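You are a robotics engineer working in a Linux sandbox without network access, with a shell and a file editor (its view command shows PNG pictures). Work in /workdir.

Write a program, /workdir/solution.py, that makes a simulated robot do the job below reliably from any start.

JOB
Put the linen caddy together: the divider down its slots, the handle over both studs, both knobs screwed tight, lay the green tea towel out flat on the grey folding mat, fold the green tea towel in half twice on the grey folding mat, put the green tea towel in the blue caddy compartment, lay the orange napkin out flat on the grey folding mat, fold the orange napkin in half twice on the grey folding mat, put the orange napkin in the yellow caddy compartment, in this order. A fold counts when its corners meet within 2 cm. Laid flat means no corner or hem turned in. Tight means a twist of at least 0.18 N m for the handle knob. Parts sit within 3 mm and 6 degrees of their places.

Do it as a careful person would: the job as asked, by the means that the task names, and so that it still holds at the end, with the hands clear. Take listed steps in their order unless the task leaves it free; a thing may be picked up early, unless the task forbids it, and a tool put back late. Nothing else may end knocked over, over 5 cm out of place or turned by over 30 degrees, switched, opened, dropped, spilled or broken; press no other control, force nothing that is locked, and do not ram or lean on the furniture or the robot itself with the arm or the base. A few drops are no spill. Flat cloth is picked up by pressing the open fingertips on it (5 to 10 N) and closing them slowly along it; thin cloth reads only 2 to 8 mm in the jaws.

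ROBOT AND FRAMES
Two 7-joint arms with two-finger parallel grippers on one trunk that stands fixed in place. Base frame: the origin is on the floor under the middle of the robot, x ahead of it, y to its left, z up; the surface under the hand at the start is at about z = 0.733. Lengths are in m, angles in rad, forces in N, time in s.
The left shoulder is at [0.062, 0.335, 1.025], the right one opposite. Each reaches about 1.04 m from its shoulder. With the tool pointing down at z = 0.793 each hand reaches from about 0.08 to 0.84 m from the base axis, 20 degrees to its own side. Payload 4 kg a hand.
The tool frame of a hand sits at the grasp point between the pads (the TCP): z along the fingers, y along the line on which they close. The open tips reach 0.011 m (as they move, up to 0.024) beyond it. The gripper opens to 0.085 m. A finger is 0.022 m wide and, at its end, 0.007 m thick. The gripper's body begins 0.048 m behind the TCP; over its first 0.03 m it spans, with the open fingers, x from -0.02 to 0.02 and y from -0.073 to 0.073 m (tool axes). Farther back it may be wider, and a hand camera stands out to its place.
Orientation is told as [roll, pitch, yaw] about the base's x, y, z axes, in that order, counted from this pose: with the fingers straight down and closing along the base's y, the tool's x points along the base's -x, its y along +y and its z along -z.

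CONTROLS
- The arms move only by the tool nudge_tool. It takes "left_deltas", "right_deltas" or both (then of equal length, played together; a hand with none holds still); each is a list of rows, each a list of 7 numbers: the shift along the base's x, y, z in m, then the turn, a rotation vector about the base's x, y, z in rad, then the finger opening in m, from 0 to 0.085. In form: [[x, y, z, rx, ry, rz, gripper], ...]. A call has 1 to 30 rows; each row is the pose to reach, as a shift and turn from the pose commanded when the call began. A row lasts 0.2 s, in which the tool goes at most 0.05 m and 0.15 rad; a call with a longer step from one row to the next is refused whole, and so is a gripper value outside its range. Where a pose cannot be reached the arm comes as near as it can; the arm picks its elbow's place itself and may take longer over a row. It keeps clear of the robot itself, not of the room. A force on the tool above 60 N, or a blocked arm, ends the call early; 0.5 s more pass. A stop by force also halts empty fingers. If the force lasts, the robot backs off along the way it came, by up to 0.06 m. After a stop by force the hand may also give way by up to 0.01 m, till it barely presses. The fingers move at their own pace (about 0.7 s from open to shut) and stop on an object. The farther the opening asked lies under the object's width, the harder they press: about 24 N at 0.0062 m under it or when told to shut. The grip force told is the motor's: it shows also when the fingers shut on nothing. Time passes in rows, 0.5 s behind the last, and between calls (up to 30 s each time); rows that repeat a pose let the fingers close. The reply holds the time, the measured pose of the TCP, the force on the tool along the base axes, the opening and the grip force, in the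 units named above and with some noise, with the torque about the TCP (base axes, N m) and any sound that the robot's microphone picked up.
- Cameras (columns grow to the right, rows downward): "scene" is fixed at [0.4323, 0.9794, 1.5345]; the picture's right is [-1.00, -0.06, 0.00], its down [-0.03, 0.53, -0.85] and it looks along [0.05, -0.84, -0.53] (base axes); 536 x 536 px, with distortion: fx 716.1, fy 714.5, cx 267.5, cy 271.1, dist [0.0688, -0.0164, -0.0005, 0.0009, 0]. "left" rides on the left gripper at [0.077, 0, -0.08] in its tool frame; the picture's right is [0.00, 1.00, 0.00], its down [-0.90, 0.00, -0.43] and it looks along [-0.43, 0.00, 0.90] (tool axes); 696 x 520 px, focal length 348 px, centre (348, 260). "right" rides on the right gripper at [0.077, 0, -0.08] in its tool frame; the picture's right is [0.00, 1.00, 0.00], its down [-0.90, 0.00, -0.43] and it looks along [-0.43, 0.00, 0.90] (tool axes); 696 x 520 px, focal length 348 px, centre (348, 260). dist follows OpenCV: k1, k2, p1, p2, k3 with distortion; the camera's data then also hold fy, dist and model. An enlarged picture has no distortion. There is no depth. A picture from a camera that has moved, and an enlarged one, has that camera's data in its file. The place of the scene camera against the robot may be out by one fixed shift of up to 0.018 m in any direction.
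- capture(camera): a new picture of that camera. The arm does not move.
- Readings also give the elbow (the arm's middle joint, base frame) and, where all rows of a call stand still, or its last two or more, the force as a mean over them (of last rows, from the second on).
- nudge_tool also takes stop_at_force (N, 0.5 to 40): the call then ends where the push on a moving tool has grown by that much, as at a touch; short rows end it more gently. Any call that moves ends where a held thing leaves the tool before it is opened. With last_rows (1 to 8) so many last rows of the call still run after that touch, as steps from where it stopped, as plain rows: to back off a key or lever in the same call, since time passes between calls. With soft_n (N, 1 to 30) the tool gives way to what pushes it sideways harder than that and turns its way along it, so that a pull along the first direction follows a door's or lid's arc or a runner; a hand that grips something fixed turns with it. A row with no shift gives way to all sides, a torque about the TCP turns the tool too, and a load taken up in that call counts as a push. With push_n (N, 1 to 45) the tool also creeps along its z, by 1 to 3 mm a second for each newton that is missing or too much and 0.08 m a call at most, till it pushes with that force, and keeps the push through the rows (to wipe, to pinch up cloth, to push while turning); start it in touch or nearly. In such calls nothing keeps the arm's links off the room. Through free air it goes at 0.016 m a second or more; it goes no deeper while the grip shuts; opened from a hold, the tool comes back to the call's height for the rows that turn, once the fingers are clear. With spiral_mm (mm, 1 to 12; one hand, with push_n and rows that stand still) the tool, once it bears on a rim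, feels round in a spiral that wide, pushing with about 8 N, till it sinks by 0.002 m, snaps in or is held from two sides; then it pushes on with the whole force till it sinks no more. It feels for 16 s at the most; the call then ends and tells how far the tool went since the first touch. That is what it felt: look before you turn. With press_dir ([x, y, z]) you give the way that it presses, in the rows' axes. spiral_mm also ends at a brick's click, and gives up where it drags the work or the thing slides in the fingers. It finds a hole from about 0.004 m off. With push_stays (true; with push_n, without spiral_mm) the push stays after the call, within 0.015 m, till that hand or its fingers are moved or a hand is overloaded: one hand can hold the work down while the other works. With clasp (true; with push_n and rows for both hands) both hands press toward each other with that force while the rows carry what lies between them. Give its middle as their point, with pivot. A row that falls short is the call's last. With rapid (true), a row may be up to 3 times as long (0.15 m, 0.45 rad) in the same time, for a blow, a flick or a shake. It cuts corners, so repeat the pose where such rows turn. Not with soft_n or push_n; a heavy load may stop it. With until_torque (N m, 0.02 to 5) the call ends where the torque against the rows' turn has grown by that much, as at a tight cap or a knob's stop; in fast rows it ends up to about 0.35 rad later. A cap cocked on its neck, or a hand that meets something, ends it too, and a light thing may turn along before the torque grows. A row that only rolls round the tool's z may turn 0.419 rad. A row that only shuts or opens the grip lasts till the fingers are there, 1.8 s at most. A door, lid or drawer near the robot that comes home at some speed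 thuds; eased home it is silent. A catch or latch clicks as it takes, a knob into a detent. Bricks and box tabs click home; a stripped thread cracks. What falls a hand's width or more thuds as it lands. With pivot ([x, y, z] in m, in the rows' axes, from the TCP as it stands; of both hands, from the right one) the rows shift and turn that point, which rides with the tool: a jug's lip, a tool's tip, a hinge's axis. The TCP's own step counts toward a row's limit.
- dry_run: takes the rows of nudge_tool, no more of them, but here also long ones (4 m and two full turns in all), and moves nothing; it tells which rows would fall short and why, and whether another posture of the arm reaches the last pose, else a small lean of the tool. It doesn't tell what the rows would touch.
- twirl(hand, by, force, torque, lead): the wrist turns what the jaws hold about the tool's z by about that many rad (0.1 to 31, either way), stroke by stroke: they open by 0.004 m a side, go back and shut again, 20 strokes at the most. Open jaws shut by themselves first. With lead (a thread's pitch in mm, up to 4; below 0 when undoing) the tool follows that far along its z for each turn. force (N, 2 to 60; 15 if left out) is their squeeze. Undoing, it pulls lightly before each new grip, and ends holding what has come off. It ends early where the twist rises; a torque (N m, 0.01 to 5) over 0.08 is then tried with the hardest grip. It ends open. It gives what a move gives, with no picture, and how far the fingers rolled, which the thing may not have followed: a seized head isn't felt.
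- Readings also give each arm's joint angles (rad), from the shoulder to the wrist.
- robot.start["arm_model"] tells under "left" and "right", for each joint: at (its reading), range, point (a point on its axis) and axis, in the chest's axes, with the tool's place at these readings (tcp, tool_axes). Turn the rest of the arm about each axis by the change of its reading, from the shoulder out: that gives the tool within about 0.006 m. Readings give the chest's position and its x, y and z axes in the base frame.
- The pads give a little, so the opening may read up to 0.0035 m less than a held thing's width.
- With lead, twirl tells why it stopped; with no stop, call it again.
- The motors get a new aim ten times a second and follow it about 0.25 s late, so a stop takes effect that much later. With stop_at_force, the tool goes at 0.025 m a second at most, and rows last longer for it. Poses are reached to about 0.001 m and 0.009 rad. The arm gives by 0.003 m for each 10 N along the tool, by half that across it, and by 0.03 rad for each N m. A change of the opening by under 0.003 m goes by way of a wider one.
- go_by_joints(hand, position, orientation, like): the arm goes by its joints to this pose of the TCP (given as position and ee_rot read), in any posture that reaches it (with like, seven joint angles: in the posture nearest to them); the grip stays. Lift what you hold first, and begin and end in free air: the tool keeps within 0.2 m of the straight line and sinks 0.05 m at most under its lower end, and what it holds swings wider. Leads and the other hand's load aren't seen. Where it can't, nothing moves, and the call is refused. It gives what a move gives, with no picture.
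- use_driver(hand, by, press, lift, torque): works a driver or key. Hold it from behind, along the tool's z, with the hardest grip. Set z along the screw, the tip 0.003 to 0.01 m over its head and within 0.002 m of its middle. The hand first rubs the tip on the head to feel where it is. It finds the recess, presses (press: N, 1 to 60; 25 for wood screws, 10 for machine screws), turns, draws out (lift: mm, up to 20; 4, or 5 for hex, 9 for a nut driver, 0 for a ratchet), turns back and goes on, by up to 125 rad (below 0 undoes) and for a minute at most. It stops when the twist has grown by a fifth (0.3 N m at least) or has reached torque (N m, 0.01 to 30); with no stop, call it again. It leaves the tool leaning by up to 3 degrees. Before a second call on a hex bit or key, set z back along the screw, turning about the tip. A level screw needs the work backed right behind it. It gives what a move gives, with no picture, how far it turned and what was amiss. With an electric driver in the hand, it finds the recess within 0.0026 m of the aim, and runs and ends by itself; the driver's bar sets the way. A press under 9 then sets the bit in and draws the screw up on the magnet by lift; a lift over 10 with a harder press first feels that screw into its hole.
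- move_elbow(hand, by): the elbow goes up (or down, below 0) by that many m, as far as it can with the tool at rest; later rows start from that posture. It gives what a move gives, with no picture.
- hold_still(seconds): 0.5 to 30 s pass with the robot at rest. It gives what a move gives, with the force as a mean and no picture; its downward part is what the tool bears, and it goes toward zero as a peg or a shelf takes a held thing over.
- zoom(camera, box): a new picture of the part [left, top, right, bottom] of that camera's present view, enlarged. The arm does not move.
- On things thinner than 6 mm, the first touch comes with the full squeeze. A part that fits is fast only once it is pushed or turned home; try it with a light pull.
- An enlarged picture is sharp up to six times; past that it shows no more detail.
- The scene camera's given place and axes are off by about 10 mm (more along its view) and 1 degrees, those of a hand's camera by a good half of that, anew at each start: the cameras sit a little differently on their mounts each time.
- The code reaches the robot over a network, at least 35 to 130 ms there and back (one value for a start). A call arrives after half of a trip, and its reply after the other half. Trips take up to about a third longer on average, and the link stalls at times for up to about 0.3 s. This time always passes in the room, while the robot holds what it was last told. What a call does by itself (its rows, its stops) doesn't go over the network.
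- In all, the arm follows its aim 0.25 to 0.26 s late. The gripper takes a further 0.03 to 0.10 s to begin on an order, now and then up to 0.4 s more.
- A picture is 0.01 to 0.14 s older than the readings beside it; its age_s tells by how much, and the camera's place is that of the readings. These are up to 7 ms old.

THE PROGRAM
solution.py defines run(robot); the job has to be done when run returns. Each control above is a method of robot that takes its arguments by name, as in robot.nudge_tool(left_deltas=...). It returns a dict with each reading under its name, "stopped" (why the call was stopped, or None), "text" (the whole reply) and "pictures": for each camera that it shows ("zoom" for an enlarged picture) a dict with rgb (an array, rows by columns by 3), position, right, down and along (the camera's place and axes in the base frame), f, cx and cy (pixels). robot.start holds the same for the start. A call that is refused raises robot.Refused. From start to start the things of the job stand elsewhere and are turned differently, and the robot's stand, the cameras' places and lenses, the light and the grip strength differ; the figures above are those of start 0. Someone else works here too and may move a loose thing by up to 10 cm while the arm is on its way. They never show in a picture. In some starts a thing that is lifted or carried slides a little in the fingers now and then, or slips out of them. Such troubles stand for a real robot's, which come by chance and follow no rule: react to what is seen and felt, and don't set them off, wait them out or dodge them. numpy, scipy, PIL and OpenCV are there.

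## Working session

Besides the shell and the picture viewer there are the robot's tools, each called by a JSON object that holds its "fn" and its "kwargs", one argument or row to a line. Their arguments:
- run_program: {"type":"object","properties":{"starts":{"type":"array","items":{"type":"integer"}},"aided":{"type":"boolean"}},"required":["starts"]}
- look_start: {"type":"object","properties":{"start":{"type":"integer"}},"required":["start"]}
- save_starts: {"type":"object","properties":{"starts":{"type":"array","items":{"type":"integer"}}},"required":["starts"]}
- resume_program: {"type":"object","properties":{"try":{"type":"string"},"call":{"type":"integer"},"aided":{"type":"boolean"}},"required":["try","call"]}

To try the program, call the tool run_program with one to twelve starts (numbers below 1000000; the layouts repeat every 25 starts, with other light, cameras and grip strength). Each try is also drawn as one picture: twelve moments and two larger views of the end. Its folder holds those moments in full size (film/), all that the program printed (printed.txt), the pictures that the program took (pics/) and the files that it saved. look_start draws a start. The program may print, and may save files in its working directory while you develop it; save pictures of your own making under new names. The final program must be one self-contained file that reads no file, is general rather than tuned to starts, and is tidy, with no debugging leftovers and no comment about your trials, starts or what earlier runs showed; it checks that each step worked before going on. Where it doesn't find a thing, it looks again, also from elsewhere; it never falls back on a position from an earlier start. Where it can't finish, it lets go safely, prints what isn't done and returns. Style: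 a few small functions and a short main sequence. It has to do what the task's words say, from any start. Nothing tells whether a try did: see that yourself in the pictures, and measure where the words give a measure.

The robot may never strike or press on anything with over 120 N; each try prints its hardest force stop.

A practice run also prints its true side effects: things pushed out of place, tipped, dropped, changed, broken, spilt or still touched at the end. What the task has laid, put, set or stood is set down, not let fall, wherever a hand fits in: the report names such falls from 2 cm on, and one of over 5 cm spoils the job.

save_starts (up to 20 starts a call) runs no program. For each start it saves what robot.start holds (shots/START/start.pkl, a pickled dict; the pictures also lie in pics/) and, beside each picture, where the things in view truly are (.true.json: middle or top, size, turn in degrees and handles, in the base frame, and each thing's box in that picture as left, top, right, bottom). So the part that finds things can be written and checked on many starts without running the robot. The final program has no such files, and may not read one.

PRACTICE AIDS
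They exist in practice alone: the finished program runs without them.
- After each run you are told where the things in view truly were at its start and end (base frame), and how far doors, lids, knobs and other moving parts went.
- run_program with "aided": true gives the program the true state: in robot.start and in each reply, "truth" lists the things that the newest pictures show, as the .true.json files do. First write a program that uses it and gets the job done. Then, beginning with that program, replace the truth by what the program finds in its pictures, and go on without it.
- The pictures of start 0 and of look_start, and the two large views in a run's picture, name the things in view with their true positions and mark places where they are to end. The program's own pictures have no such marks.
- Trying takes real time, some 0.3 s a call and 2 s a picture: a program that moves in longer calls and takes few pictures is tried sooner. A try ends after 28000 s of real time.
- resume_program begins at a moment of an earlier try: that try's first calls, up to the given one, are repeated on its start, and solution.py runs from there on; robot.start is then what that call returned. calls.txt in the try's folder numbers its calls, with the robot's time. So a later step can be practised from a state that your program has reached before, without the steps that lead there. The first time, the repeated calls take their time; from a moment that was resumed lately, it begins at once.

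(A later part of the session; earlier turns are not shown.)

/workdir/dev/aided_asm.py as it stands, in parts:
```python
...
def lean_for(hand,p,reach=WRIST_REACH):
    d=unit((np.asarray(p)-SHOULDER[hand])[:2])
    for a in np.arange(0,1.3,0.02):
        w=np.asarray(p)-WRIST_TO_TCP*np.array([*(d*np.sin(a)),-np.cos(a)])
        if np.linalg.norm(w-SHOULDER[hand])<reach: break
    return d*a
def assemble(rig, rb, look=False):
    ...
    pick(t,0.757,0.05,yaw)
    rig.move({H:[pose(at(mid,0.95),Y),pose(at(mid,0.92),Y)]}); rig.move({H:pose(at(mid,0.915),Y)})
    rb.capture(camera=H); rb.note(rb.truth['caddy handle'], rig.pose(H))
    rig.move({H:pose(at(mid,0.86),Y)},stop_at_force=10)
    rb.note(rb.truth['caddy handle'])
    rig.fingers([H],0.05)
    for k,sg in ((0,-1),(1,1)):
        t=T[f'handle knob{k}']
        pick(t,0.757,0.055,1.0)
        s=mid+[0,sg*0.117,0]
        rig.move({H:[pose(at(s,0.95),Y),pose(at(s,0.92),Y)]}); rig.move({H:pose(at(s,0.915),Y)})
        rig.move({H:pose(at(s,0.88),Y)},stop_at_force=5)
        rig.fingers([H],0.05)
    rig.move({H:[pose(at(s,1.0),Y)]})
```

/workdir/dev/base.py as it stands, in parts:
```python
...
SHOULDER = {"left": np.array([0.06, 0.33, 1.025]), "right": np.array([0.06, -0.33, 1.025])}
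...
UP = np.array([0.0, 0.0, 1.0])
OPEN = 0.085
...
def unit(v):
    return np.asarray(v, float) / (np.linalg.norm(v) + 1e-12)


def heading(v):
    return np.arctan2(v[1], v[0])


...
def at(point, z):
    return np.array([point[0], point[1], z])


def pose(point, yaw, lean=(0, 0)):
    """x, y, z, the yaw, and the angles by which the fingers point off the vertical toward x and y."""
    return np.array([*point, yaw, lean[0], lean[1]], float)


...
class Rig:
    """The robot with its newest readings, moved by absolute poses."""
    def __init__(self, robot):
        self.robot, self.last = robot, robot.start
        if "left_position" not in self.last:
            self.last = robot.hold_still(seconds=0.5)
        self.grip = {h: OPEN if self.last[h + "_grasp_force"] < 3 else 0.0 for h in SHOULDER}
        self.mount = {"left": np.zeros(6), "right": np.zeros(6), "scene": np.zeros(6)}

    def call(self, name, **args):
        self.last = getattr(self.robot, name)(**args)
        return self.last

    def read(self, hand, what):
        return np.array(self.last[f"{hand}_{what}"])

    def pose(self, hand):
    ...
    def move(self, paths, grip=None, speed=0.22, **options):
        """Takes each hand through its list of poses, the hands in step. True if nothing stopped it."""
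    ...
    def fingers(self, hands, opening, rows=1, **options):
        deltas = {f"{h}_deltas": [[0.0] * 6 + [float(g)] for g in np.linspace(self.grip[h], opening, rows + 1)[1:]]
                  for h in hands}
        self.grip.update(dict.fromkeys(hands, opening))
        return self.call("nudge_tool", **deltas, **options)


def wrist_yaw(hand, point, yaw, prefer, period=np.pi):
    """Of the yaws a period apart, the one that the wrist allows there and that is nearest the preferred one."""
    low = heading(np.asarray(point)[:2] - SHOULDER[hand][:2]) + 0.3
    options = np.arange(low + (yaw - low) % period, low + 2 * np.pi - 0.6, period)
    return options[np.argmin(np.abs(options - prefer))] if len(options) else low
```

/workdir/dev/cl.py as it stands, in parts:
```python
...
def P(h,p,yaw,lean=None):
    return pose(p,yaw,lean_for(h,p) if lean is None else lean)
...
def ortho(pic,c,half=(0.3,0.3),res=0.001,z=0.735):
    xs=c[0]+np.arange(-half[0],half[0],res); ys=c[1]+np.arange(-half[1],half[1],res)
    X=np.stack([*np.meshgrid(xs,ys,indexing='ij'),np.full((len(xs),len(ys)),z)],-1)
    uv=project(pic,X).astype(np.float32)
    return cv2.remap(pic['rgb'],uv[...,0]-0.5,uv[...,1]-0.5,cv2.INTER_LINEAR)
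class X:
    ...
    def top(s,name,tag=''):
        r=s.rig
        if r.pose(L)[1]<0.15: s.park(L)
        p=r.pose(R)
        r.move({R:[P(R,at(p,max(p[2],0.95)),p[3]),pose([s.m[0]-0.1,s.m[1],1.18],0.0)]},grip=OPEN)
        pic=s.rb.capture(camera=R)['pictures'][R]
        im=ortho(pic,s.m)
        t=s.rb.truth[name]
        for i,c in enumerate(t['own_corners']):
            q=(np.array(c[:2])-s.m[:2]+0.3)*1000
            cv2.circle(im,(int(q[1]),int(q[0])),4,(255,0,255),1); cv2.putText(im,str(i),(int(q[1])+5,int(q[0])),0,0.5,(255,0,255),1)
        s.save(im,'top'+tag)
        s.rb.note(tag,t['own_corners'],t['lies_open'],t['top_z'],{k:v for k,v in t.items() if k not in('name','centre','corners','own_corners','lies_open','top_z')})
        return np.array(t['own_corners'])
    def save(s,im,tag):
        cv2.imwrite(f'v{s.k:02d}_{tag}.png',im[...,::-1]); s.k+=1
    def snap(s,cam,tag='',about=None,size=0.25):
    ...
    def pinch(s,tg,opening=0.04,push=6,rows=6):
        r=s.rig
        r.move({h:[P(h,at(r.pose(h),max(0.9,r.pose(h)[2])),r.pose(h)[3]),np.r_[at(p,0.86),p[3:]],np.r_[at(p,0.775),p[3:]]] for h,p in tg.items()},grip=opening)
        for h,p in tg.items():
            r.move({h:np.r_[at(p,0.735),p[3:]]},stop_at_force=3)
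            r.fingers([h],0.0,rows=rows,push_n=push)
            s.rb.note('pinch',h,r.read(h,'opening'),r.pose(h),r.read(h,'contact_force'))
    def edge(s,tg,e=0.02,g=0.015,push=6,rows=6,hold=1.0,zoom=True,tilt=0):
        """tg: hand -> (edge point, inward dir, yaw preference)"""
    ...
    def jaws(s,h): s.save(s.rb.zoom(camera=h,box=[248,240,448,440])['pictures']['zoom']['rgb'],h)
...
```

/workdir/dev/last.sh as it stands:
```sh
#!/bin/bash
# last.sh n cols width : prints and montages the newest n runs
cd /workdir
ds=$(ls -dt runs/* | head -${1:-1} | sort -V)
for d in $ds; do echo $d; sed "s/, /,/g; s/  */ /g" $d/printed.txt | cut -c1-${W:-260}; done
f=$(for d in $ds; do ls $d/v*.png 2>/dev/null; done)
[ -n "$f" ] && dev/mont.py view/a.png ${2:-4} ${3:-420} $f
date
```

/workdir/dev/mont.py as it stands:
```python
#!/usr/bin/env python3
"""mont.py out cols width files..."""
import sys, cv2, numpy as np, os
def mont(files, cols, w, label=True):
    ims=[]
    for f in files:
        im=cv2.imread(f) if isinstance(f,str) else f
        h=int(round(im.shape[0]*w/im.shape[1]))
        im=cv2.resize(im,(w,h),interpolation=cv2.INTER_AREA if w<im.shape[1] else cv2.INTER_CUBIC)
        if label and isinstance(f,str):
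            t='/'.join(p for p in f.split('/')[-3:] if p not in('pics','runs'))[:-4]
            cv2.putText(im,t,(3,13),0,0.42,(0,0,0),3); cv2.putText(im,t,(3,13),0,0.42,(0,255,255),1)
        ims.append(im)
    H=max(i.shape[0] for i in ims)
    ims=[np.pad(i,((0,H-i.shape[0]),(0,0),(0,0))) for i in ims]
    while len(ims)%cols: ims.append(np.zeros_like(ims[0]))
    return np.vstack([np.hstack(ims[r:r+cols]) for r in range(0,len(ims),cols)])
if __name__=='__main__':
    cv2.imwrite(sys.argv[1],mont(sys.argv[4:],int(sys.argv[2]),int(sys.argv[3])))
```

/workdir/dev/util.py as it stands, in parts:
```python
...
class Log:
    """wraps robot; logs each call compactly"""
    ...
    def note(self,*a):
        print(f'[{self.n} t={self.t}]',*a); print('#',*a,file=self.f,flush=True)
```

```bash
cd /workdir; dev/last.sh 1 5 380
```

```text
runs/014_start0
[5 t=251.6] pinch left 0.0015 [ 0.6383 -0.0331 0.7582 5.3922 -0.035 -0.0283] [1.3 1.2 6.5]
[7 t=255.6] pinch right 0.0025 [ 0.6092 -0.2855 0.7582 0.6791 -0.0264 0.0391] [-0.2 -1.4 7.4]
[9 t=260.5] [[0.705,-0.304,0.781],[0.724,-0.027,0.788],[0.731,-0.016,1.172],[0.728,-0.262,1.164]] [0.0,0.22,0.05]
[10 t=265.1] [[0.635,-0.295,0.734],[0.663,-0.024,0.738],[0.335,-0.011,0.735],[0.33,-0.267,0.739]]
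[14 t=267.6] released [[0.635,-0.295,0.734],[0.663,-0.024,0.738],[0.325,-0.013,0.75],[0.323,-0.274,0.744]] 0.75
[15 t=278.3] waited [[0.635,-0.295,0.734],[0.663,-0.024,0.738],[0.325,-0.013,0.75],[0.323,-0.274,0.744]] 0.75
[21 t=285.0] ironed [[0.607,-0.271,0.734],[0.635,0.0,0.738],[0.293,0.016,0.75],[0.297,-0.251,0.744]] 0.75
[27 t=291.8] ironed [[0.607,-0.271,0.734],[0.635,0.0,0.738],[0.293,0.016,0.75],[0.297,-0.251,0.744]] 0.75
[31 t=304.2] [[0.607,-0.271,0.734],[0.635,0.0,0.738],[0.293,0.016,0.75],[0.297,-0.251,0.744]] 0.89 0.75 {}
[35 t=317.9] pinch left 0.0024 [ 0.6135 -0.0172 0.7596 5.4171 -0.0309 -0.0316] [1.1 0.5 6. ]
[38 t=322.1] pinch right 0.0018 [ 0.5888 -0.2483 0.758 0.7 -0.0299 0.0324] [ 0.7 -1. 7.1]
[40 t=326.1] [[0.372,-0.238,0.737],[0.318,-0.024,0.735],[0.253,0.021,0.745],[0.273,-0.251,0.744]]
[48 t=340.8] [[0.381,-0.229,0.736],[0.327,-0.036,0.736],[0.253,0.018,0.745],[0.273,-0.249,0.744]] 0.43 0.766 {}
98.39241290092468 
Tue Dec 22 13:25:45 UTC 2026
```

View /workdir/view/a.png

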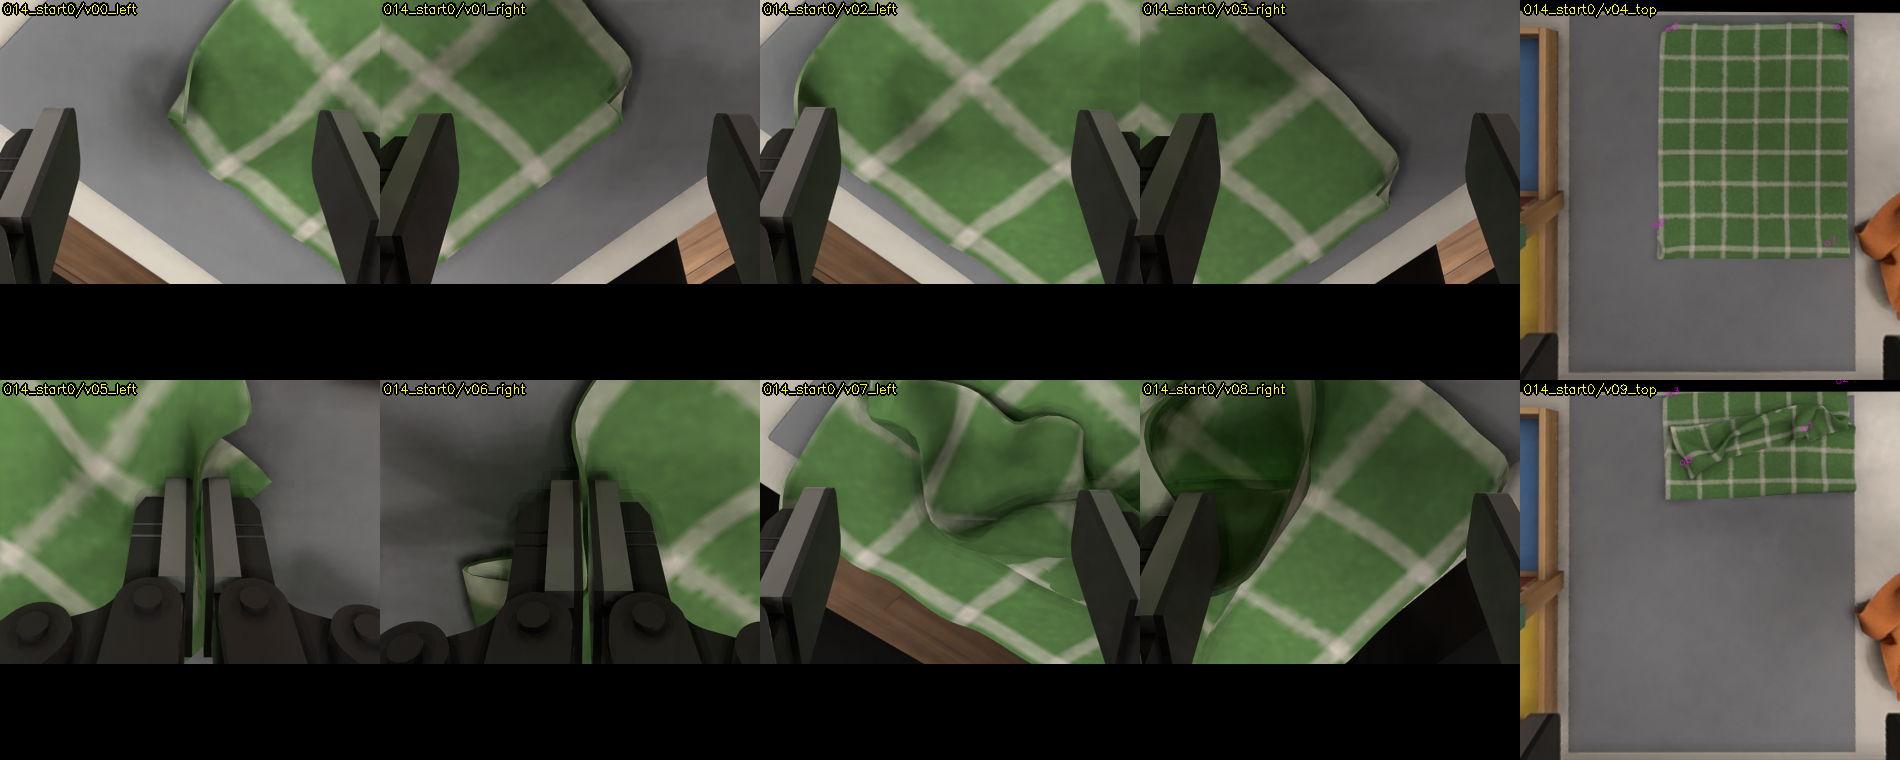

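```bash
cd /workdir; cat > solution.py <<'EOF'
import sys; sys.path.insert(0,'/workdir/dev')
from cl import *; from util import *
def run(robot):
    rb=Log(robot); rig=Rig(rb); x=X(rig,rb,[0.55,-0.185,0.733])
    name='green tea towel'
    rb.capture(camera='scene'); T=lambda:np.array(rb.truth[name]['own_corners']); C=T()
    for h,b,k,F in ((L,unit([1,-1,0]),2,3),(R,unit([1,1,0]),3,12)):
        q=rig.pose(h); a=pose(at(q[:3]+0.015*b,0.7615),q[3])
        rig.fingers([h],0.0)
        rig.move({h:[a+[0,0,0.02,0,0,0],a]},speed=0.08); rig.move({h:a})
        rig.move({h:a+np.r_[-0.03*b,0,0,0]},speed=0.04); rb.note('glided',T()[k],rig.pose(h))
        rig.fingers([h],0.0,rows=10,push_n=F); rb.note('pressed',T()[k],rig.pose(h),rig.read(h,'contact_force'))
        rig.move({h:rig.pose(h)+[0,0,0.03,0,0,0]}); rig.fingers([h],0.06); x.jaws(h); rb.note('ironed',T().tolist(),rb.truth[name]['top_z'])
    C=T()
    n=unit(at(C[0]-C[3],0)); t=unit(at(C[2]-C[3],0))
    x.edge({L:(C[2],unit(n-t),1.25*np.pi),R:(C[3],unit(n+t),0.75*np.pi)},e=0.03,g=0.012,tilt=0.05)
    yl,yr=1.5*np.pi,np.pi/2; d=0.268
    def go(path,sp,**k): rig.move({L:[P(L,[a,-0.14+d/2,b],yl-c*0.785,(0.3*(1-c),-0.1*(1-c))) for a,b,c in path],R:[P(R,[a,-0.14-d/2,b],yr+c*0.785,(0.3*(1-c),0)) for a,b,c in path]},speed=sp,**k); rb.note(path[-1],T()[:2].tolist(),rb.truth[name]['lies_open'],rig.last['stopped'])
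    go([[0.5,0.95,0],[0.42,1.19,0]],0.2); rig.call('hold_still',seconds=2); rb.note(T().tolist())
    go([[0.64,1.17,0],[0.55,1.0,0],[0.47,0.88,0]],0.6,rapid=True)
    go([[0.38,0.78,1],[0.335,0.765,1]],0.15)
    x.snap('scene',about=[0.5,-0.14,0.73])
    go([[0.5,0.95,0],[0.42,1.19,0]],0.2); rig.call('hold_still',seconds=2); rb.note(T().tolist())
    go([[0.64,1.17,0],[0.6,1.05,0],[0.47,0.88,0]],0.4,rapid=True)
    go([[0.38,0.78,1],[0.335,0.765,1]],0.15)
    rig.fingers([L,R],0.06,rows=1)
    rig.move({h:rig.pose(h)+[0,0,0.03,0,0,0] for h in (L,R)}); x.jaws(L); x.jaws(R)
    C=x.top(name)
    print(time.time()-rb.t0,' '*3000)
EOF
```

```text
(no output)
```

{"fn": "resume_program", "kwargs": {
  "try": "014_start0",
  "call": 156,
  "aided": true
}}

```text
start 0: the program ran to its end; ended at 350 s after 42 calls; force stops 0; side effects: none; picture: runs/015_start0/film.png
truly, at the start (base frame, m): caddy divider middle [0.62, -0.285, 0.761], turned -97.0 degrees; caddy handle middle [0.44, -0.12, 0.741], turned 177.0 degrees; handle knob middle [0.746, -0.272, 0.744], turned -176.0 degrees; handle knob middle [0.509, -0.248, 0.744], turned 71.0 degrees; green tea towel middle [0.402, 0.168, 0.746], its own corners [[0.376, 0.258, 0.731], [0.34, 0.185, 0.733], [0.513, 0.074, 0.731], [0.547, 0.149, 0.732]], 29% lying open; grey folding mat top [0.55, -0.185, 0.733], turned -90.0 degrees; blue caddy compartment top [0.429, -0.545, 0.736], turned -90.0 degrees; orange napkin middle [0.663, 0.147, 0.747], its own corners [[0.707, 0.174, 0.731], [0.751, 0.106, 0.731], [0.601, 0.043, 0.731], [0.611, 0.263, 0.731]], 33% lying open; yellow caddy compartment top [0.672, -0.545, 0.736], turned -90.0 degrees; linen caddy middle [0.54, -0.545, 0.805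], turned -90.0 degrees; fountain tower middle [0.49, 0.378, 0.797], turned -90.0 degrees; fountain auger middle [0.585, 0.398, 0.819], turned -90.0 degrees; small tier middle [0.375, 0.393, 0.743], turned -90.0 degrees; peg stand middle [0.585, 0.398, 0.741], turned -90.0 degrees
truly, at the end (base frame, m): caddy divider middle [0.561, -0.545, 0.764], turned -90.0 degrees; caddy handle middle [0.561, -0.544, 0.858], turned 90.0 degrees; handle knob middle [0.56, -0.662, 0.883], turned -143.0 degrees; handle knob middle [0.56, -0.428, 0.883], turned 104.0 degrees; green tea towel middle [0.504, -0.153, 0.736], its own corners [[0.655, -0.319, 0.734], [0.668, -0.054, 0.742], [0.316, -0.003, 0.756], [0.321, -0.283, 0.75]], 88% lying open; grey folding mat top [0.55, -0.185, 0.733], turned -90.0 degrees; blue caddy compartment top [0.429, -0.545, 0.736], turned -90.0 degrees; orange napkin middle [0.662, 0.146, 0.746], its own corners [[0.707, 0.174, 0.731], [0.751, 0.106, 0.731], [0.601, 0.043, 0.731], [0.602, 0.265, 0.731]], 34% lying open; yellow caddy compartment top [0.672, -0.545, 0.736], turned -90.0 degrees; fountain tower middle [0.49, 0.378, 0.797], turned -90.0 degrees; small tier middle [0.375, 0.393, 0.743], turned -90.0 degrees; fountain auger middle [0.585, 0.398, 0.819], turned -90.0 degrees; peg stand middle [0.585, 0.398, 0.741], turned -90.0 degrees; medium tier middle [0.475, 0.483, 0.743], turned -90.0 degrees; fountain crown middle [0.35, 0.498, 0.742], turned -90.0 degrees
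```

```bash
cd /workdir; dev/last.sh 1 4 380
```

```text
runs/015_start0
[5 t=283.2] glided [0.314 0.001 0.736] [ 0.324 0.0028 0.7613 3.9252 -0.0007 0.005 ]
[6 t=285.8] pressed [0.314 0.001 0.733] [ 0.3245 0.003 0.7584 3.9252 -0.0014 0.0057] [-0.8 0.3 3.2]
[9 t=288.0] ironed [[0.635,-0.295,0.734],[0.663,-0.024,0.738],[0.317,-0.002,0.746],[0.323,-0.274,0.744]] 0.746
[13 t=292.8] glided [ 0.312 -0.283 0.741] [ 0.3254 -0.2849 0.7625 2.356 -0.0007 0.0049]
[14 t=295.4] pressed [ 0.31 -0.284 0.733] [ 0.3257 -0.2848 0.7581 2.355 0.0007 0.0064] [-1.7 0. 13.8]
[17 t=297.6] ironed [[0.635,-0.295,0.734],[0.663,-0.024,0.738],[0.317,-0.002,0.746],[0.314,-0.281,0.744]] 0.746
[20 t=303.4] pinch left 0.002 [ 0.3376 -0.0228 0.7584 3.8993 0.0377 -0.0442] [-1. 0.5 7.3]
[23 t=307.6] pinch right 0.0019 [ 0.3347 -0.261 0.7582 2.3321 0.0368 0.0295] [-0.3 0.2 5.3]
[25 t=311.4] [0.42,1.19,0] [[0.389,-0.318,0.807],[0.392,-0.042,0.803]] 0.1 None
[26 t=313.9] [[0.395,-0.314,0.808],[0.407,-0.042,0.803],[0.42,-0.012,1.187],[0.423,-0.28,1.182]]
[27 t=318.7] [0.47,0.88,0] [[0.615,-0.319,0.734],[0.639,-0.047,0.734]] 0.43 None
[28 t=321.2] [0.335,0.765,1] [[0.614,-0.314,0.734],[0.638,-0.044,0.734]] 0.78 None
[31 t=325.1] [0.42,1.19,0] [[0.383,-0.319,0.799],[0.378,-0.044,0.803]] 0.15 None
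[32 t=327.7] [[0.422,-0.32,0.795],[0.422,-0.042,0.796],[0.418,0.002,1.181],[0.425,-0.286,1.176]]
[33 t=331.3] [0.47,0.88,0] [[0.659,-0.329,0.734],[0.666,-0.054,0.742]] 0.53 None
[34 t=333.9] [0.335,0.765,1] [[0.655,-0.319,0.734],[0.668,-0.054,0.742]] 0.85 None
[42 t=349.4] [[0.655,-0.319,0.734],[0.668,-0.054,0.742],[0.316,-0.003,0.756],[0.321,-0.283,0.75]] 0.88 0.759 {}
80.3198516368866 
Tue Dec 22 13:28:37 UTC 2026
```

View /workdir/view/a.png

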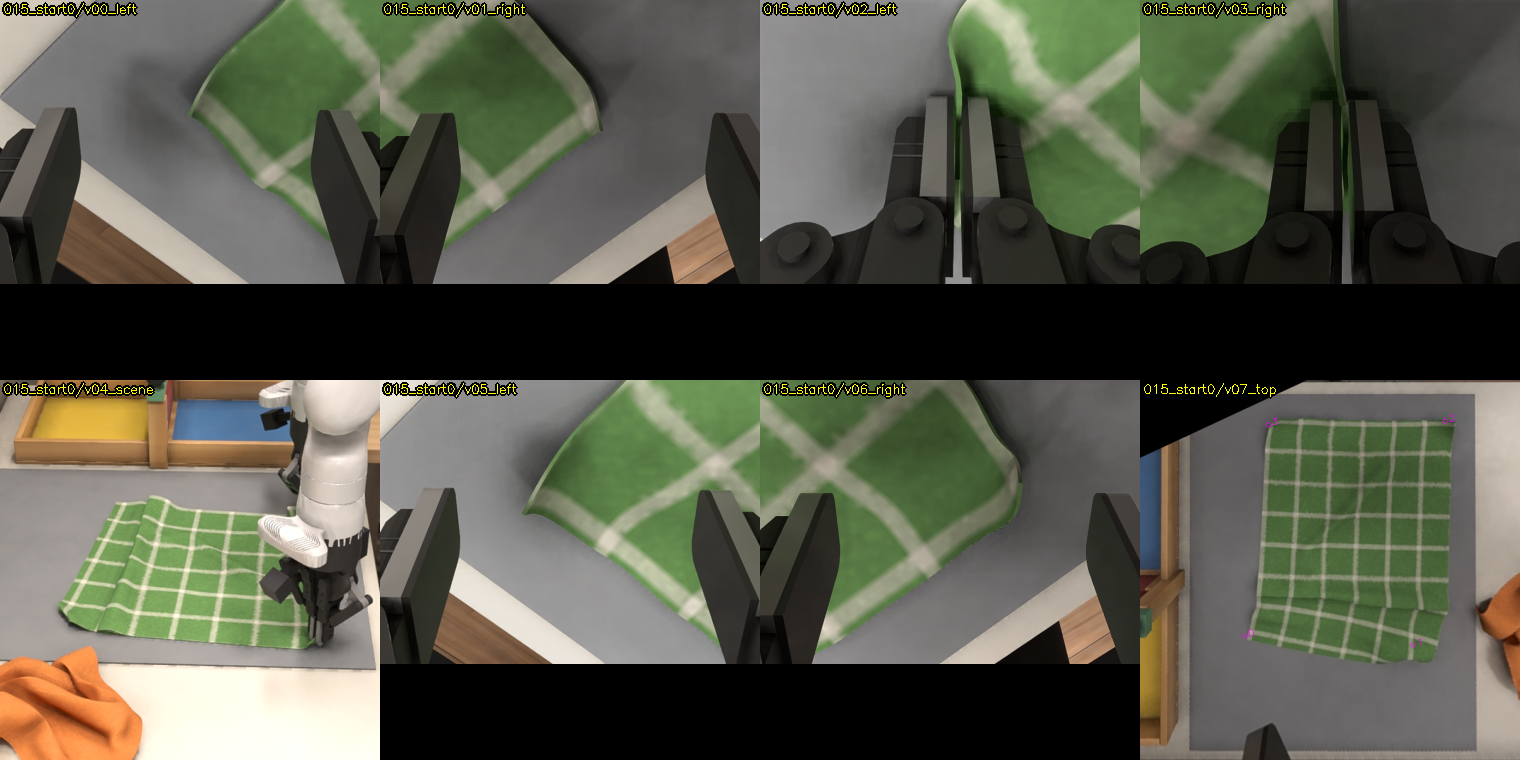

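```bash
cd /workdir
cat > dev/pipe1.py <<'EOF'
from cl import *
SZ={'green tea towel':(0.30,0.40),'orange napkin':(0.32,0.32)}
YAW={L:1.5*np.pi,R:0.5*np.pi}; SG={L:1,R:-1}; OT={L:R,R:L}
def mask_of(im,name):
    h=cv2.cvtColor(cv2.GaussianBlur(im,(0,0),1.5),cv2.COLOR_RGB2HSV)
    m=(h[...,1]>70)&(h[...,0]>35)&(h[...,0]<65) if name[0]=='g' else (h[...,1]>140)&(h[...,0]>4)&(h[...,0]<20)
    m=cv2.morphologyEx(m.astype(np.uint8),cv2.MORPH_CLOSE,np.ones((13,13),np.uint8))
    n,lab,st,_=cv2.connectedComponentsWithStats(m)
    return (lab==1+np.argmax(st[1:,4])).astype(np.uint8) if n>1 else m
def flatten(x,name):
    rig,rb,m=x.rig,x.rb,x.m; T=lambda:np.array(rb.truth[name]['own_corners'])
    other=[k for k in SZ if k!=name][0]
    c=np.array(rb.truth[name]['centre'])
    rig.move({L:P(L,[c[0]-0.08,c[1],1.05],0),R:pose([0.45,-0.35,1.0],YAW[R],(0,1.35))},grip=0.07)
    im=ortho(rb.capture(camera=L)['pictures'][L],c,z=0.745); a,b=mask_of(im,name),mask_of(im,other)
    di=cv2.distanceTransform(a,cv2.DIST_L2,5); do=cv2.distanceTransform(1-b,cv2.DIST_L2,5)
    ij=np.argwhere((di>25)&(do>70)); pts=c[:2]-0.3+ij/1000; g=at(pts[np.argmin(pts@[0.5,1])],0.75)
    x.pinch({L:P(L,g,wrist_yaw(L,g,heading(g-SHOULDER[L]),YAW[L]))},0.045)
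    rig.move({L:P(L,at(g,1.15),rig.pose(L)[3])})
    S=np.array([0.45,-0.03,1.38])
    for hold in (L,R):
        take=OT[hold]; s=SG[take]
        rig.move({hold:P(hold,S,YAW[hold]),take:pose([0.45,S[1]+s*0.25,0.98],YAW[take],(0,-s*1.35))}); rig.call('hold_still',seconds=1.5)
        x.snap(take); C=T(); k=np.argmin(C[:,2]); rb.note('hang',(C-rig.pose(hold)[:3]).round(3).tolist())
        c=C[k]+[0,0,0.014]
        rig.move({take:[pose(c+[0,s*0.12,0.0],YAW[take],(0,-s*1.35)),pose(c+[0,s*0.005,0],YAW[take],(0,-s*1.35))]},grip=0.07,speed=0.12)
        x.snap(take)
        rig.fingers([take],0.0); rb.note('took',rig.read(take,'opening'),T()[k]-rig.pose(take)[:3])
        D=np.linalg.norm(rig.pose(L)[:3]-rig.pose(R)[:3])
        if hold==L:
            rig.move({h:pose([0.45,S[1]+SG[h]*max(0.09,D*0.3),1.25],YAW[h],(0,-SG[h]*0.6)) for h in (L,R)})
            rig.fingers([L],0.07); rig.move({L:pose([0.45,0.3,1.25],YAW[L],(0,-0.6))})
    y0=m[1]-0.13
    for d in D+np.arange(-0.01,0.06,0.01):
        rig.move({L:pose([0.6,y0+d,1.05],YAW[L],(0,-0.5)),R:pose([0.6,y0,1.05],YAW[R],(0,0.5))}); r=rig.call('hold_still',seconds=0.5)
        f=(r['right_mean force'][1]-r['left_mean force'][1])/2
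        if f>1.2: break
    rb.note('diag',D,d,f,T().tolist())
    xe=m[0]-0.22
    path=[[xe+0.36,0.99],[xe+0.22,0.90],[xe+0.06,0.785],[xe,0.765]]
    rig.move({L:[pose([a,y0+d-0.01,b],YAW[L],lean_for(L,[a,y0+d+0.15,b])+(0,-0.5)) for a,b in path],R:[pose([a,y0,b],YAW[R],lean_for(R,[a,y0-0.15,b])+(0,0.3)) for a,b in path]},speed=0.15)
    C=T(); rb.note('tri',C.tolist())
    held={h:np.argmin(np.linalg.norm(C-rig.pose(h)[:3],axis=1)) for h in (L,R)}
    B=max([k for k in range(4) if k not in held.values()],key=lambda k:C[k][0])
    keep=min((L,R),key=lambda h:np.linalg.norm(C[B]-C[held[h]])); free=OT[keep]
    rig.fingers([free],0.05); q=rig.pose(free); rig.move({free:[q+[0,SG[free]*0.03,0.05,0,0,0],P(free,[0.45,q[1]-SG[free]*0.05,1.1],YAW[free])]},grip=OPEN)
    x.save(ortho(rb.capture(camera=free)['pictures'][free],m+[0,0.1,0]),'tri')
    C=T(); b=unit(unit(at(C[held[L]]-C[B],0))+unit(at(C[held[R]]-C[B],0)))
    x.edge({free:(C[B],b,YAW[free])},e=0.03,g=0.012,tilt=0.05,zoom=False)
    d=np.linalg.norm(rig.pose(L)[:3]-rig.pose(R)[:3])-0.01
    W,Ln=SZ[name]; yc=m[1]+0.205-W/2; xn=m[0]-0.26; ztop=0.738+Ln
    rig.move({h:P(h,at(rig.pose(h),1.05),rig.pose(h)[3]) for h in (L,R)})
    for d in d+np.arange(0,0.06,0.008):
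        rig.move({h:P(h,[xn+Ln+0.1,yc+SG[h]*d/2,ztop+0.05],YAW[h]) for h in (L,R)}); r=rig.call('hold_still',seconds=0.5)
        f=(r['right_mean force'][1]-r['left_mean force'][1])/2
        if f>0.5: break
    rb.note('two',d,f,T().tolist())
    lay(x,name,d)
def lay(x,name,d):
    rig,rb,m=x.rig,x.rb,x.m
    W,Ln=SZ[name]; yc=m[1]+0.205-W/2; xn=m[0]-0.26; ztop=0.738+Ln
    path=[[xn+Ln+0.1,ztop+0.005,0],[xn+Ln-0.02,ztop-0.06,0],[xn+0.13,0.83,0.5],[xn+0.065,0.78,1],[xn+0.02,0.763,1]]
    rig.move({h:[P(h,[a,yc+SG[h]*d/2,b],YAW[h]-SG[h]*c*0.785) for a,b,c in path] for h in (L,R)},speed=0.15)
    rig.fingers([L,R],0.06,rows=1)
    rig.move({h:rig.pose(h)+[0,0,0.05,0,0,0] for h in (L,R)})
    return x.top(name)
def relay(x,name):
    rig,rb,m=x.rig,x.rb,x.m; T=lambda:np.array(rb.truth[name]['own_corners']); C=T()
    W,Ln=SZ[name]; yc=m[1]+0.205-W/2; xn=m[0]-0.26; ztop=0.738+Ln
    far=C[np.argsort(C[:,0])[2:]]; r,l=far[np.argsort(far[:,1])]; t=unit(at(l-r,0)); n=np.cross(UP,t)
    x.edge({L:(l,unit(n-t),1.75*np.pi),R:(r,unit(n+t),np.pi/4)},e=0.03,g=0.012,tilt=0.05,zoom=False)
    d=np.linalg.norm(rig.pose(L)[:3]-rig.pose(R)[:3])+0.012
    rig.move({h:[P(h,[xn+Ln-0.1,yc+SG[h]*d/2,0.92],YAW[h]),P(h,[xn+Ln,yc+SG[h]*d/2,ztop+0.05],YAW[h]),P(h,[xn+Ln+0.1,yc+SG[h]*d/2,ztop+0.03],YAW[h])] for h in (L,R)}); r=rig.call('hold_still',seconds=1.5)
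    rb.note('two',d,r['right_mean force'],T().tolist())
    return lay(x,name,d)
EOF
sed -i 's/pick(t,0.757,0.055,1.0)/pick(t,0.757,0.055,4.7)/; /rb.note/d' dev/aided_asm.py
cat > solution.py <<'EOF'
import sys; sys.path.insert(0,'/workdir/dev')
from pipe1 import *; from util import *
import aided_asm
def run(robot):
    rb=Log(robot); rig=Rig(rb); x=X(rig,rb,rb.truth['grey folding mat']['top'])
    name='orange napkin' if rb.truth['caddy divider']['centre'][0]>0.61 else 'green tea towel'
    aided_asm.assemble(rig,rb); rb.note('assembled',name)
    flatten(x,name); relay(x,name)
    print(time.time()-rb.t0,' '*3000)
EOF
```

```text
(no output)
```

{"fn": "run_program", "kwargs": {
  "starts": [0,2,4,5],
  "aided": true
}}

```text
start 0: the program ran to its end; ended at 232 s after 115 calls; force stops 0; side effects: none; picture: runs/016_start0/film.png
truly, at the start (base frame, m): caddy divider middle [0.62, -0.285, 0.761], turned -97.0 degrees; caddy handle middle [0.44, -0.12, 0.741], turned 177.0 degrees; handle knob middle [0.746, -0.272, 0.744], turned -176.0 degrees; handle knob middle [0.509, -0.248, 0.744], turned 71.0 degrees; green tea towel middle [0.402, 0.168, 0.746], its own corners [[0.376, 0.258, 0.731], [0.34, 0.185, 0.733], [0.513, 0.074, 0.731], [0.547, 0.149, 0.732]], 29% lying open; grey folding mat top [0.55, -0.185, 0.733], turned -90.0 degrees; blue caddy compartment top [0.429, -0.545, 0.736], turned -90.0 degrees; orange napkin middle [0.663, 0.147, 0.747], its own corners [[0.707, 0.174, 0.731], [0.751, 0.106, 0.731], [0.601, 0.043, 0.731], [0.611, 0.263, 0.731]], 33% lying open; yellow caddy compartment top [0.672, -0.545, 0.736], turned -90.0 degrees; linen caddy middle [0.54, -0.545, 0.805], turned -90.0 degrees; fountain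 tower middle [0.49, 0.378, 0.797], turned -90.0 degrees; fountain auger middle [0.585, 0.398, 0.819], turned -90.0 degrees; small tier middle [0.375, 0.393, 0.743], turned -90.0 degrees; peg stand middle [0.585, 0.398, 0.741], turned -90.0 degrees
truly, at the end (base frame, m): caddy divider middle [0.562, -0.545, 0.807], turned -90.0 degrees; caddy handle middle [0.559, -0.545, 0.886], turned 91.0 degrees; handle knob middle [0.561, -0.658, 0.904], turned 7.0 degrees; handle knob middle [0.56, -0.43, 0.908], turned -107.0 degrees; green tea towel middle [0.401, 0.168, 0.745], its own corners [[0.376, 0.258, 0.731], [0.338, 0.185, 0.733], [0.513, 0.074, 0.731], [0.546, 0.148, 0.732]], 29% lying open; grey folding mat top [0.55, -0.185, 0.733], turned -90.0 degrees; blue caddy compartment top [0.43, -0.545, 0.736], turned -90.0 degrees; orange napkin middle [0.392, -0.158, 0.745], its own corners [[0.538, -0.206, 0.734], [0.496, -0.218, 0.742], [0.314, -0.084, 0.752], [0.432, -0.082, 0.734]], 28% lying open; yellow caddy compartment top [0.673, -0.545, 0.736], turned -90.0 degrees; fountain tower middle [0.49, 0.378, 0.797], turned -90.0 degrees; small tier middle [0.375, 0.393, 0.743], turned -90.0 degrees; fountain auger middle [0.585, 0.398, 0.819], turned -90.0 degrees; peg stand middle [0.585, 0.398, 0.741], turned -90.0 degrees

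start 2: the program ran to its end; ended at 237 s after 120 calls; force stops 0; side effects: none; picture: runs/016_start2/film.png
truly, at the start (base frame, m): caddy divider middle [0.679, -0.308, 0.761], turned 57.0 degrees; caddy handle middle [0.465, -0.231, 0.741], turned -172.0 degrees; handle knob middle [0.453, -0.333, 0.744], turned 157.0 degrees; handle knob middle [0.592, -0.119, 0.744], turned 13.0 degrees; green tea towel middle [0.382, 0.197, 0.746], its own corners [[0.362, 0.276, 0.731], [0.37, 0.191, 0.731], [0.481, 0.104, 0.731], [0.528, 0.169, 0.732]], 28% lying open; grey folding mat top [0.55, -0.185, 0.733], turned -90.0 degrees; blue caddy compartment top [0.429, -0.545, 0.736], turned -90.0 degrees; orange napkin middle [0.668, 0.143, 0.747], its own corners [[0.712, 0.17, 0.73], [0.757, 0.099, 0.731], [0.667, 0.044, 0.731], [0.588, 0.252, 0.731]], 27% lying open; yellow caddy compartment top [0.672, -0.545, 0.736], turned -90.0 degrees; fountain tower middle [0.49, 0.378, 0.797], turned -90.0 degrees; linen caddy middle [0.54, -0.545, 0.805], turned -90.0 degrees; fountain auger middle [0.585, 0.398, 0.819], turned -90.0 degrees; small tier middle [0.375, 0.393, 0.743], turned -90.0 degrees
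truly, at the end (base frame, m): caddy divider middle [0.56, -0.546, 0.764], turned 90.0 degrees; caddy handle middle [0.56, -0.545, 0.858], turned 90.0 degrees; handle knob middle [0.559, -0.662, 0.883], turned -22.0 degrees; handle knob middle [0.56, -0.428, 0.883], turned -166.0 degrees; green tea towel middle [0.358, 0.189, 0.745], its own corners [[0.364, 0.276, 0.731], [0.362, 0.191, 0.731], [0.391, 0.066, 0.731], [0.492, 0.111, 0.732]], 29% lying open; grey folding mat top [0.55, -0.185, 0.733], turned -90.0 degrees; blue caddy compartment top [0.428, -0.544, 0.736], turned -90.0 degrees; orange napkin middle [0.481, -0.264, 0.744], its own corners [[0.589, -0.368, 0.741], [0.306, -0.281, 0.752], [0.565, -0.316, 0.745], [0.457, -0.255, 0.742]], 40% lying open; yellow caddy compartment top [0.671, -0.545, 0.736], turned -90.0 degrees; fountain auger middle [0.585, 0.398, 0.819], turned -90.0 degrees; peg stand middle [0.585, 0.398, 0.741], turned -90.0 degrees

start 4: the program ran to its end; ended at 236 s after 117 calls; force stops 0; side effects: none; picture: runs/016_start4/film.png
truly, at the start (base frame, m): caddy divider middle [0.607, -0.256, 0.761], turned 86.0 degrees; caddy handle middle [0.525, -0.199, 0.741], turned -83.0 degrees; handle knob middle [0.325, -0.331, 0.744], turned -94.0 degrees; handle knob middle [0.415, -0.331, 0.744], turned 4.0 degrees; green tea towel middle [0.407, 0.102, 0.747], its own corners [[0.407, 0.204, 0.731], [0.355, 0.132, 0.732], [0.487, -0.01, 0.734], [0.545, 0.071, 0.732]], 29% lying open; grey folding mat top [0.55, -0.185, 0.733], turned -90.0 degrees; blue caddy compartment top [0.429, -0.545, 0.736], turned -90.0 degrees; orange napkin middle [0.68, 0.177, 0.747], its own corners [[0.723, 0.195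, 0.731], [0.762, 0.117, 0.742], [0.734, 0.135, 0.746], [0.599, 0.295, 0.731]], 30% lying open; yellow caddy compartment top [0.672, -0.545, 0.736], turned -90.0 degrees; fountain tower middle [0.49, 0.378, 0.797], turned -90.0 degrees; linen caddy middle [0.54, -0.545, 0.805], turned -90.0 degrees; fountain auger middle [0.585, 0.398, 0.819], turned -90.0 degrees; peg stand middle [0.585, 0.398, 0.741], turned -90.0 degrees; small tier middle [0.375, 0.393, 0.743], turned -90.0 degrees
truly, at the end (base frame, m): caddy divider middle [0.56, -0.544, 0.764], turned 90.0 degrees; caddy handle middle [0.56, -0.546, 0.858], turned -90.0 degrees; handle knob middle [0.56, -0.662, 0.883], turned 86.0 degrees; handle knob middle [0.559, -0.428, 0.883], turned -169.0 degrees; green tea towel middle [0.494, -0.13, 0.735], its own corners [[0.673, -0.274, 0.734], [0.667, 0.009, 0.744], [0.299, -0.004, 0.75], [0.304, -0.264, 0.743]], 94% lying open; grey folding mat top [0.55, -0.185, 0.733], turned -90.0 degrees; blue caddy compartment top [0.428, -0.545, 0.736], turned -90.0 degrees; orange napkin middle [0.68, 0.177, 0.747], its own corners [[0.723, 0.195, 0.731], [0.762, 0.117, 0.742], [0.734, 0.135, 0.746], [0.599, 0.295, 0.731]], 30% lying open; yellow caddy compartment top [0.671, -0.545, 0.736], turned -90.0 degrees; fountain tower middle [0.49, 0.378, 0.797], turned -90.0 degrees; small tier middle [0.375, 0.393, 0.743], turned -90.0 degrees; fountain auger middle [0.585, 0.398, 0.819], turned -90.0 degrees; peg stand middle [0.585, 0.398, 0.741], turned -90.0 degrees; medium tier middle [0.475, 0.483, 0.743], turned -90.0 degrees; fountain crown middle [0.35, 0.498, 0.742], turned -90.0 degrees

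start 5: the program ran to its end; ended at 240 s after 113 calls; force stops 0; side effects: none; picture: runs/016_start5/film.png
truly, at the start (base frame, m): caddy divider middle [0.449, -0.08, 0.761], turned 27.0 degrees; caddy handle middle [0.47, -0.251, 0.741], turned 169.0 degrees; handle knob middle [0.662, -0.28, 0.744], turned 158.0 degrees; handle knob middle [0.444, -0.179, 0.744], turned 81.0 degrees; green tea towel middle [0.416, 0.168, 0.745], its own corners [[0.386, 0.25, 0.731], [0.356, 0.184, 0.732], [0.512, 0.089, 0.731], [0.561, 0.181, 0.732]], 31% lying open; grey folding mat top [0.55, -0.185, 0.733], turned -90.0 degrees; blue caddy compartment top [0.429, -0.545, 0.736], turned -90.0 degrees; orange napkin middle [0.651, 0.185, 0.747], its own corners [[0.693, 0.212, 0.731], [0.738, 0.15, 0.741], [0.661, 0.105, 0.731], [0.58, 0.3, 0.731]], 27% lying open; yellow caddy compartment top [0.672, -0.545, 0.736], turned -90.0 degrees; linen caddy middle [0.54, -0.545, 0.805], turned -90.0 degrees; fountain tower middle [0.49, 0.378, 0.797], turned -90.0 degrees; fountain auger middle [0.585, 0.398, 0.819], turned -90.0 degrees; small tier middle [0.375, 0.393, 0.743], turned -90.0 degrees
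truly, at the end (base frame, m): caddy divider middle [0.561, -0.545, 0.806], turned -90.0 degrees; caddy handle middle [0.56, -0.546, 0.874], turned 90.0 degrees; handle knob middle [0.561, -0.662, 0.883], turned -18.0 degrees; handle knob middle [0.56, -0.429, 0.908], turned -101.0 degrees; green tea towel middle [0.535, -0.1, 0.738], its own corners [[0.348, -0.237, 0.734], [0.345, 0.012, 0.734], [0.626, 0.056, 0.733], [0.755, -0.193, 0.734]], 75% lying open; grey folding mat top [0.55, -0.185, 0.733], turned -90.0 degrees; blue caddy compartment top [0.428, -0.545, 0.736], turned -90.0 degrees; orange napkin middle [0.649, 0.179, 0.747], its own corners [[0.693, 0.212, 0.731], [0.738, 0.152, 0.74], [0.645, 0.067, 0.731], [0.58, 0.3, 0.731]], 33% lying open; yellow caddy compartment top [0.671, -0.544, 0.736], turned -90.0 degrees; fountain tower middle [0.49, 0.378, 0.797], turned -90.0 degrees; small tier middle [0.375, 0.393, 0.743], turned -90.0 degrees; peg stand middle [0.585, 0.398, 0.741], turned -90.0 degrees
```

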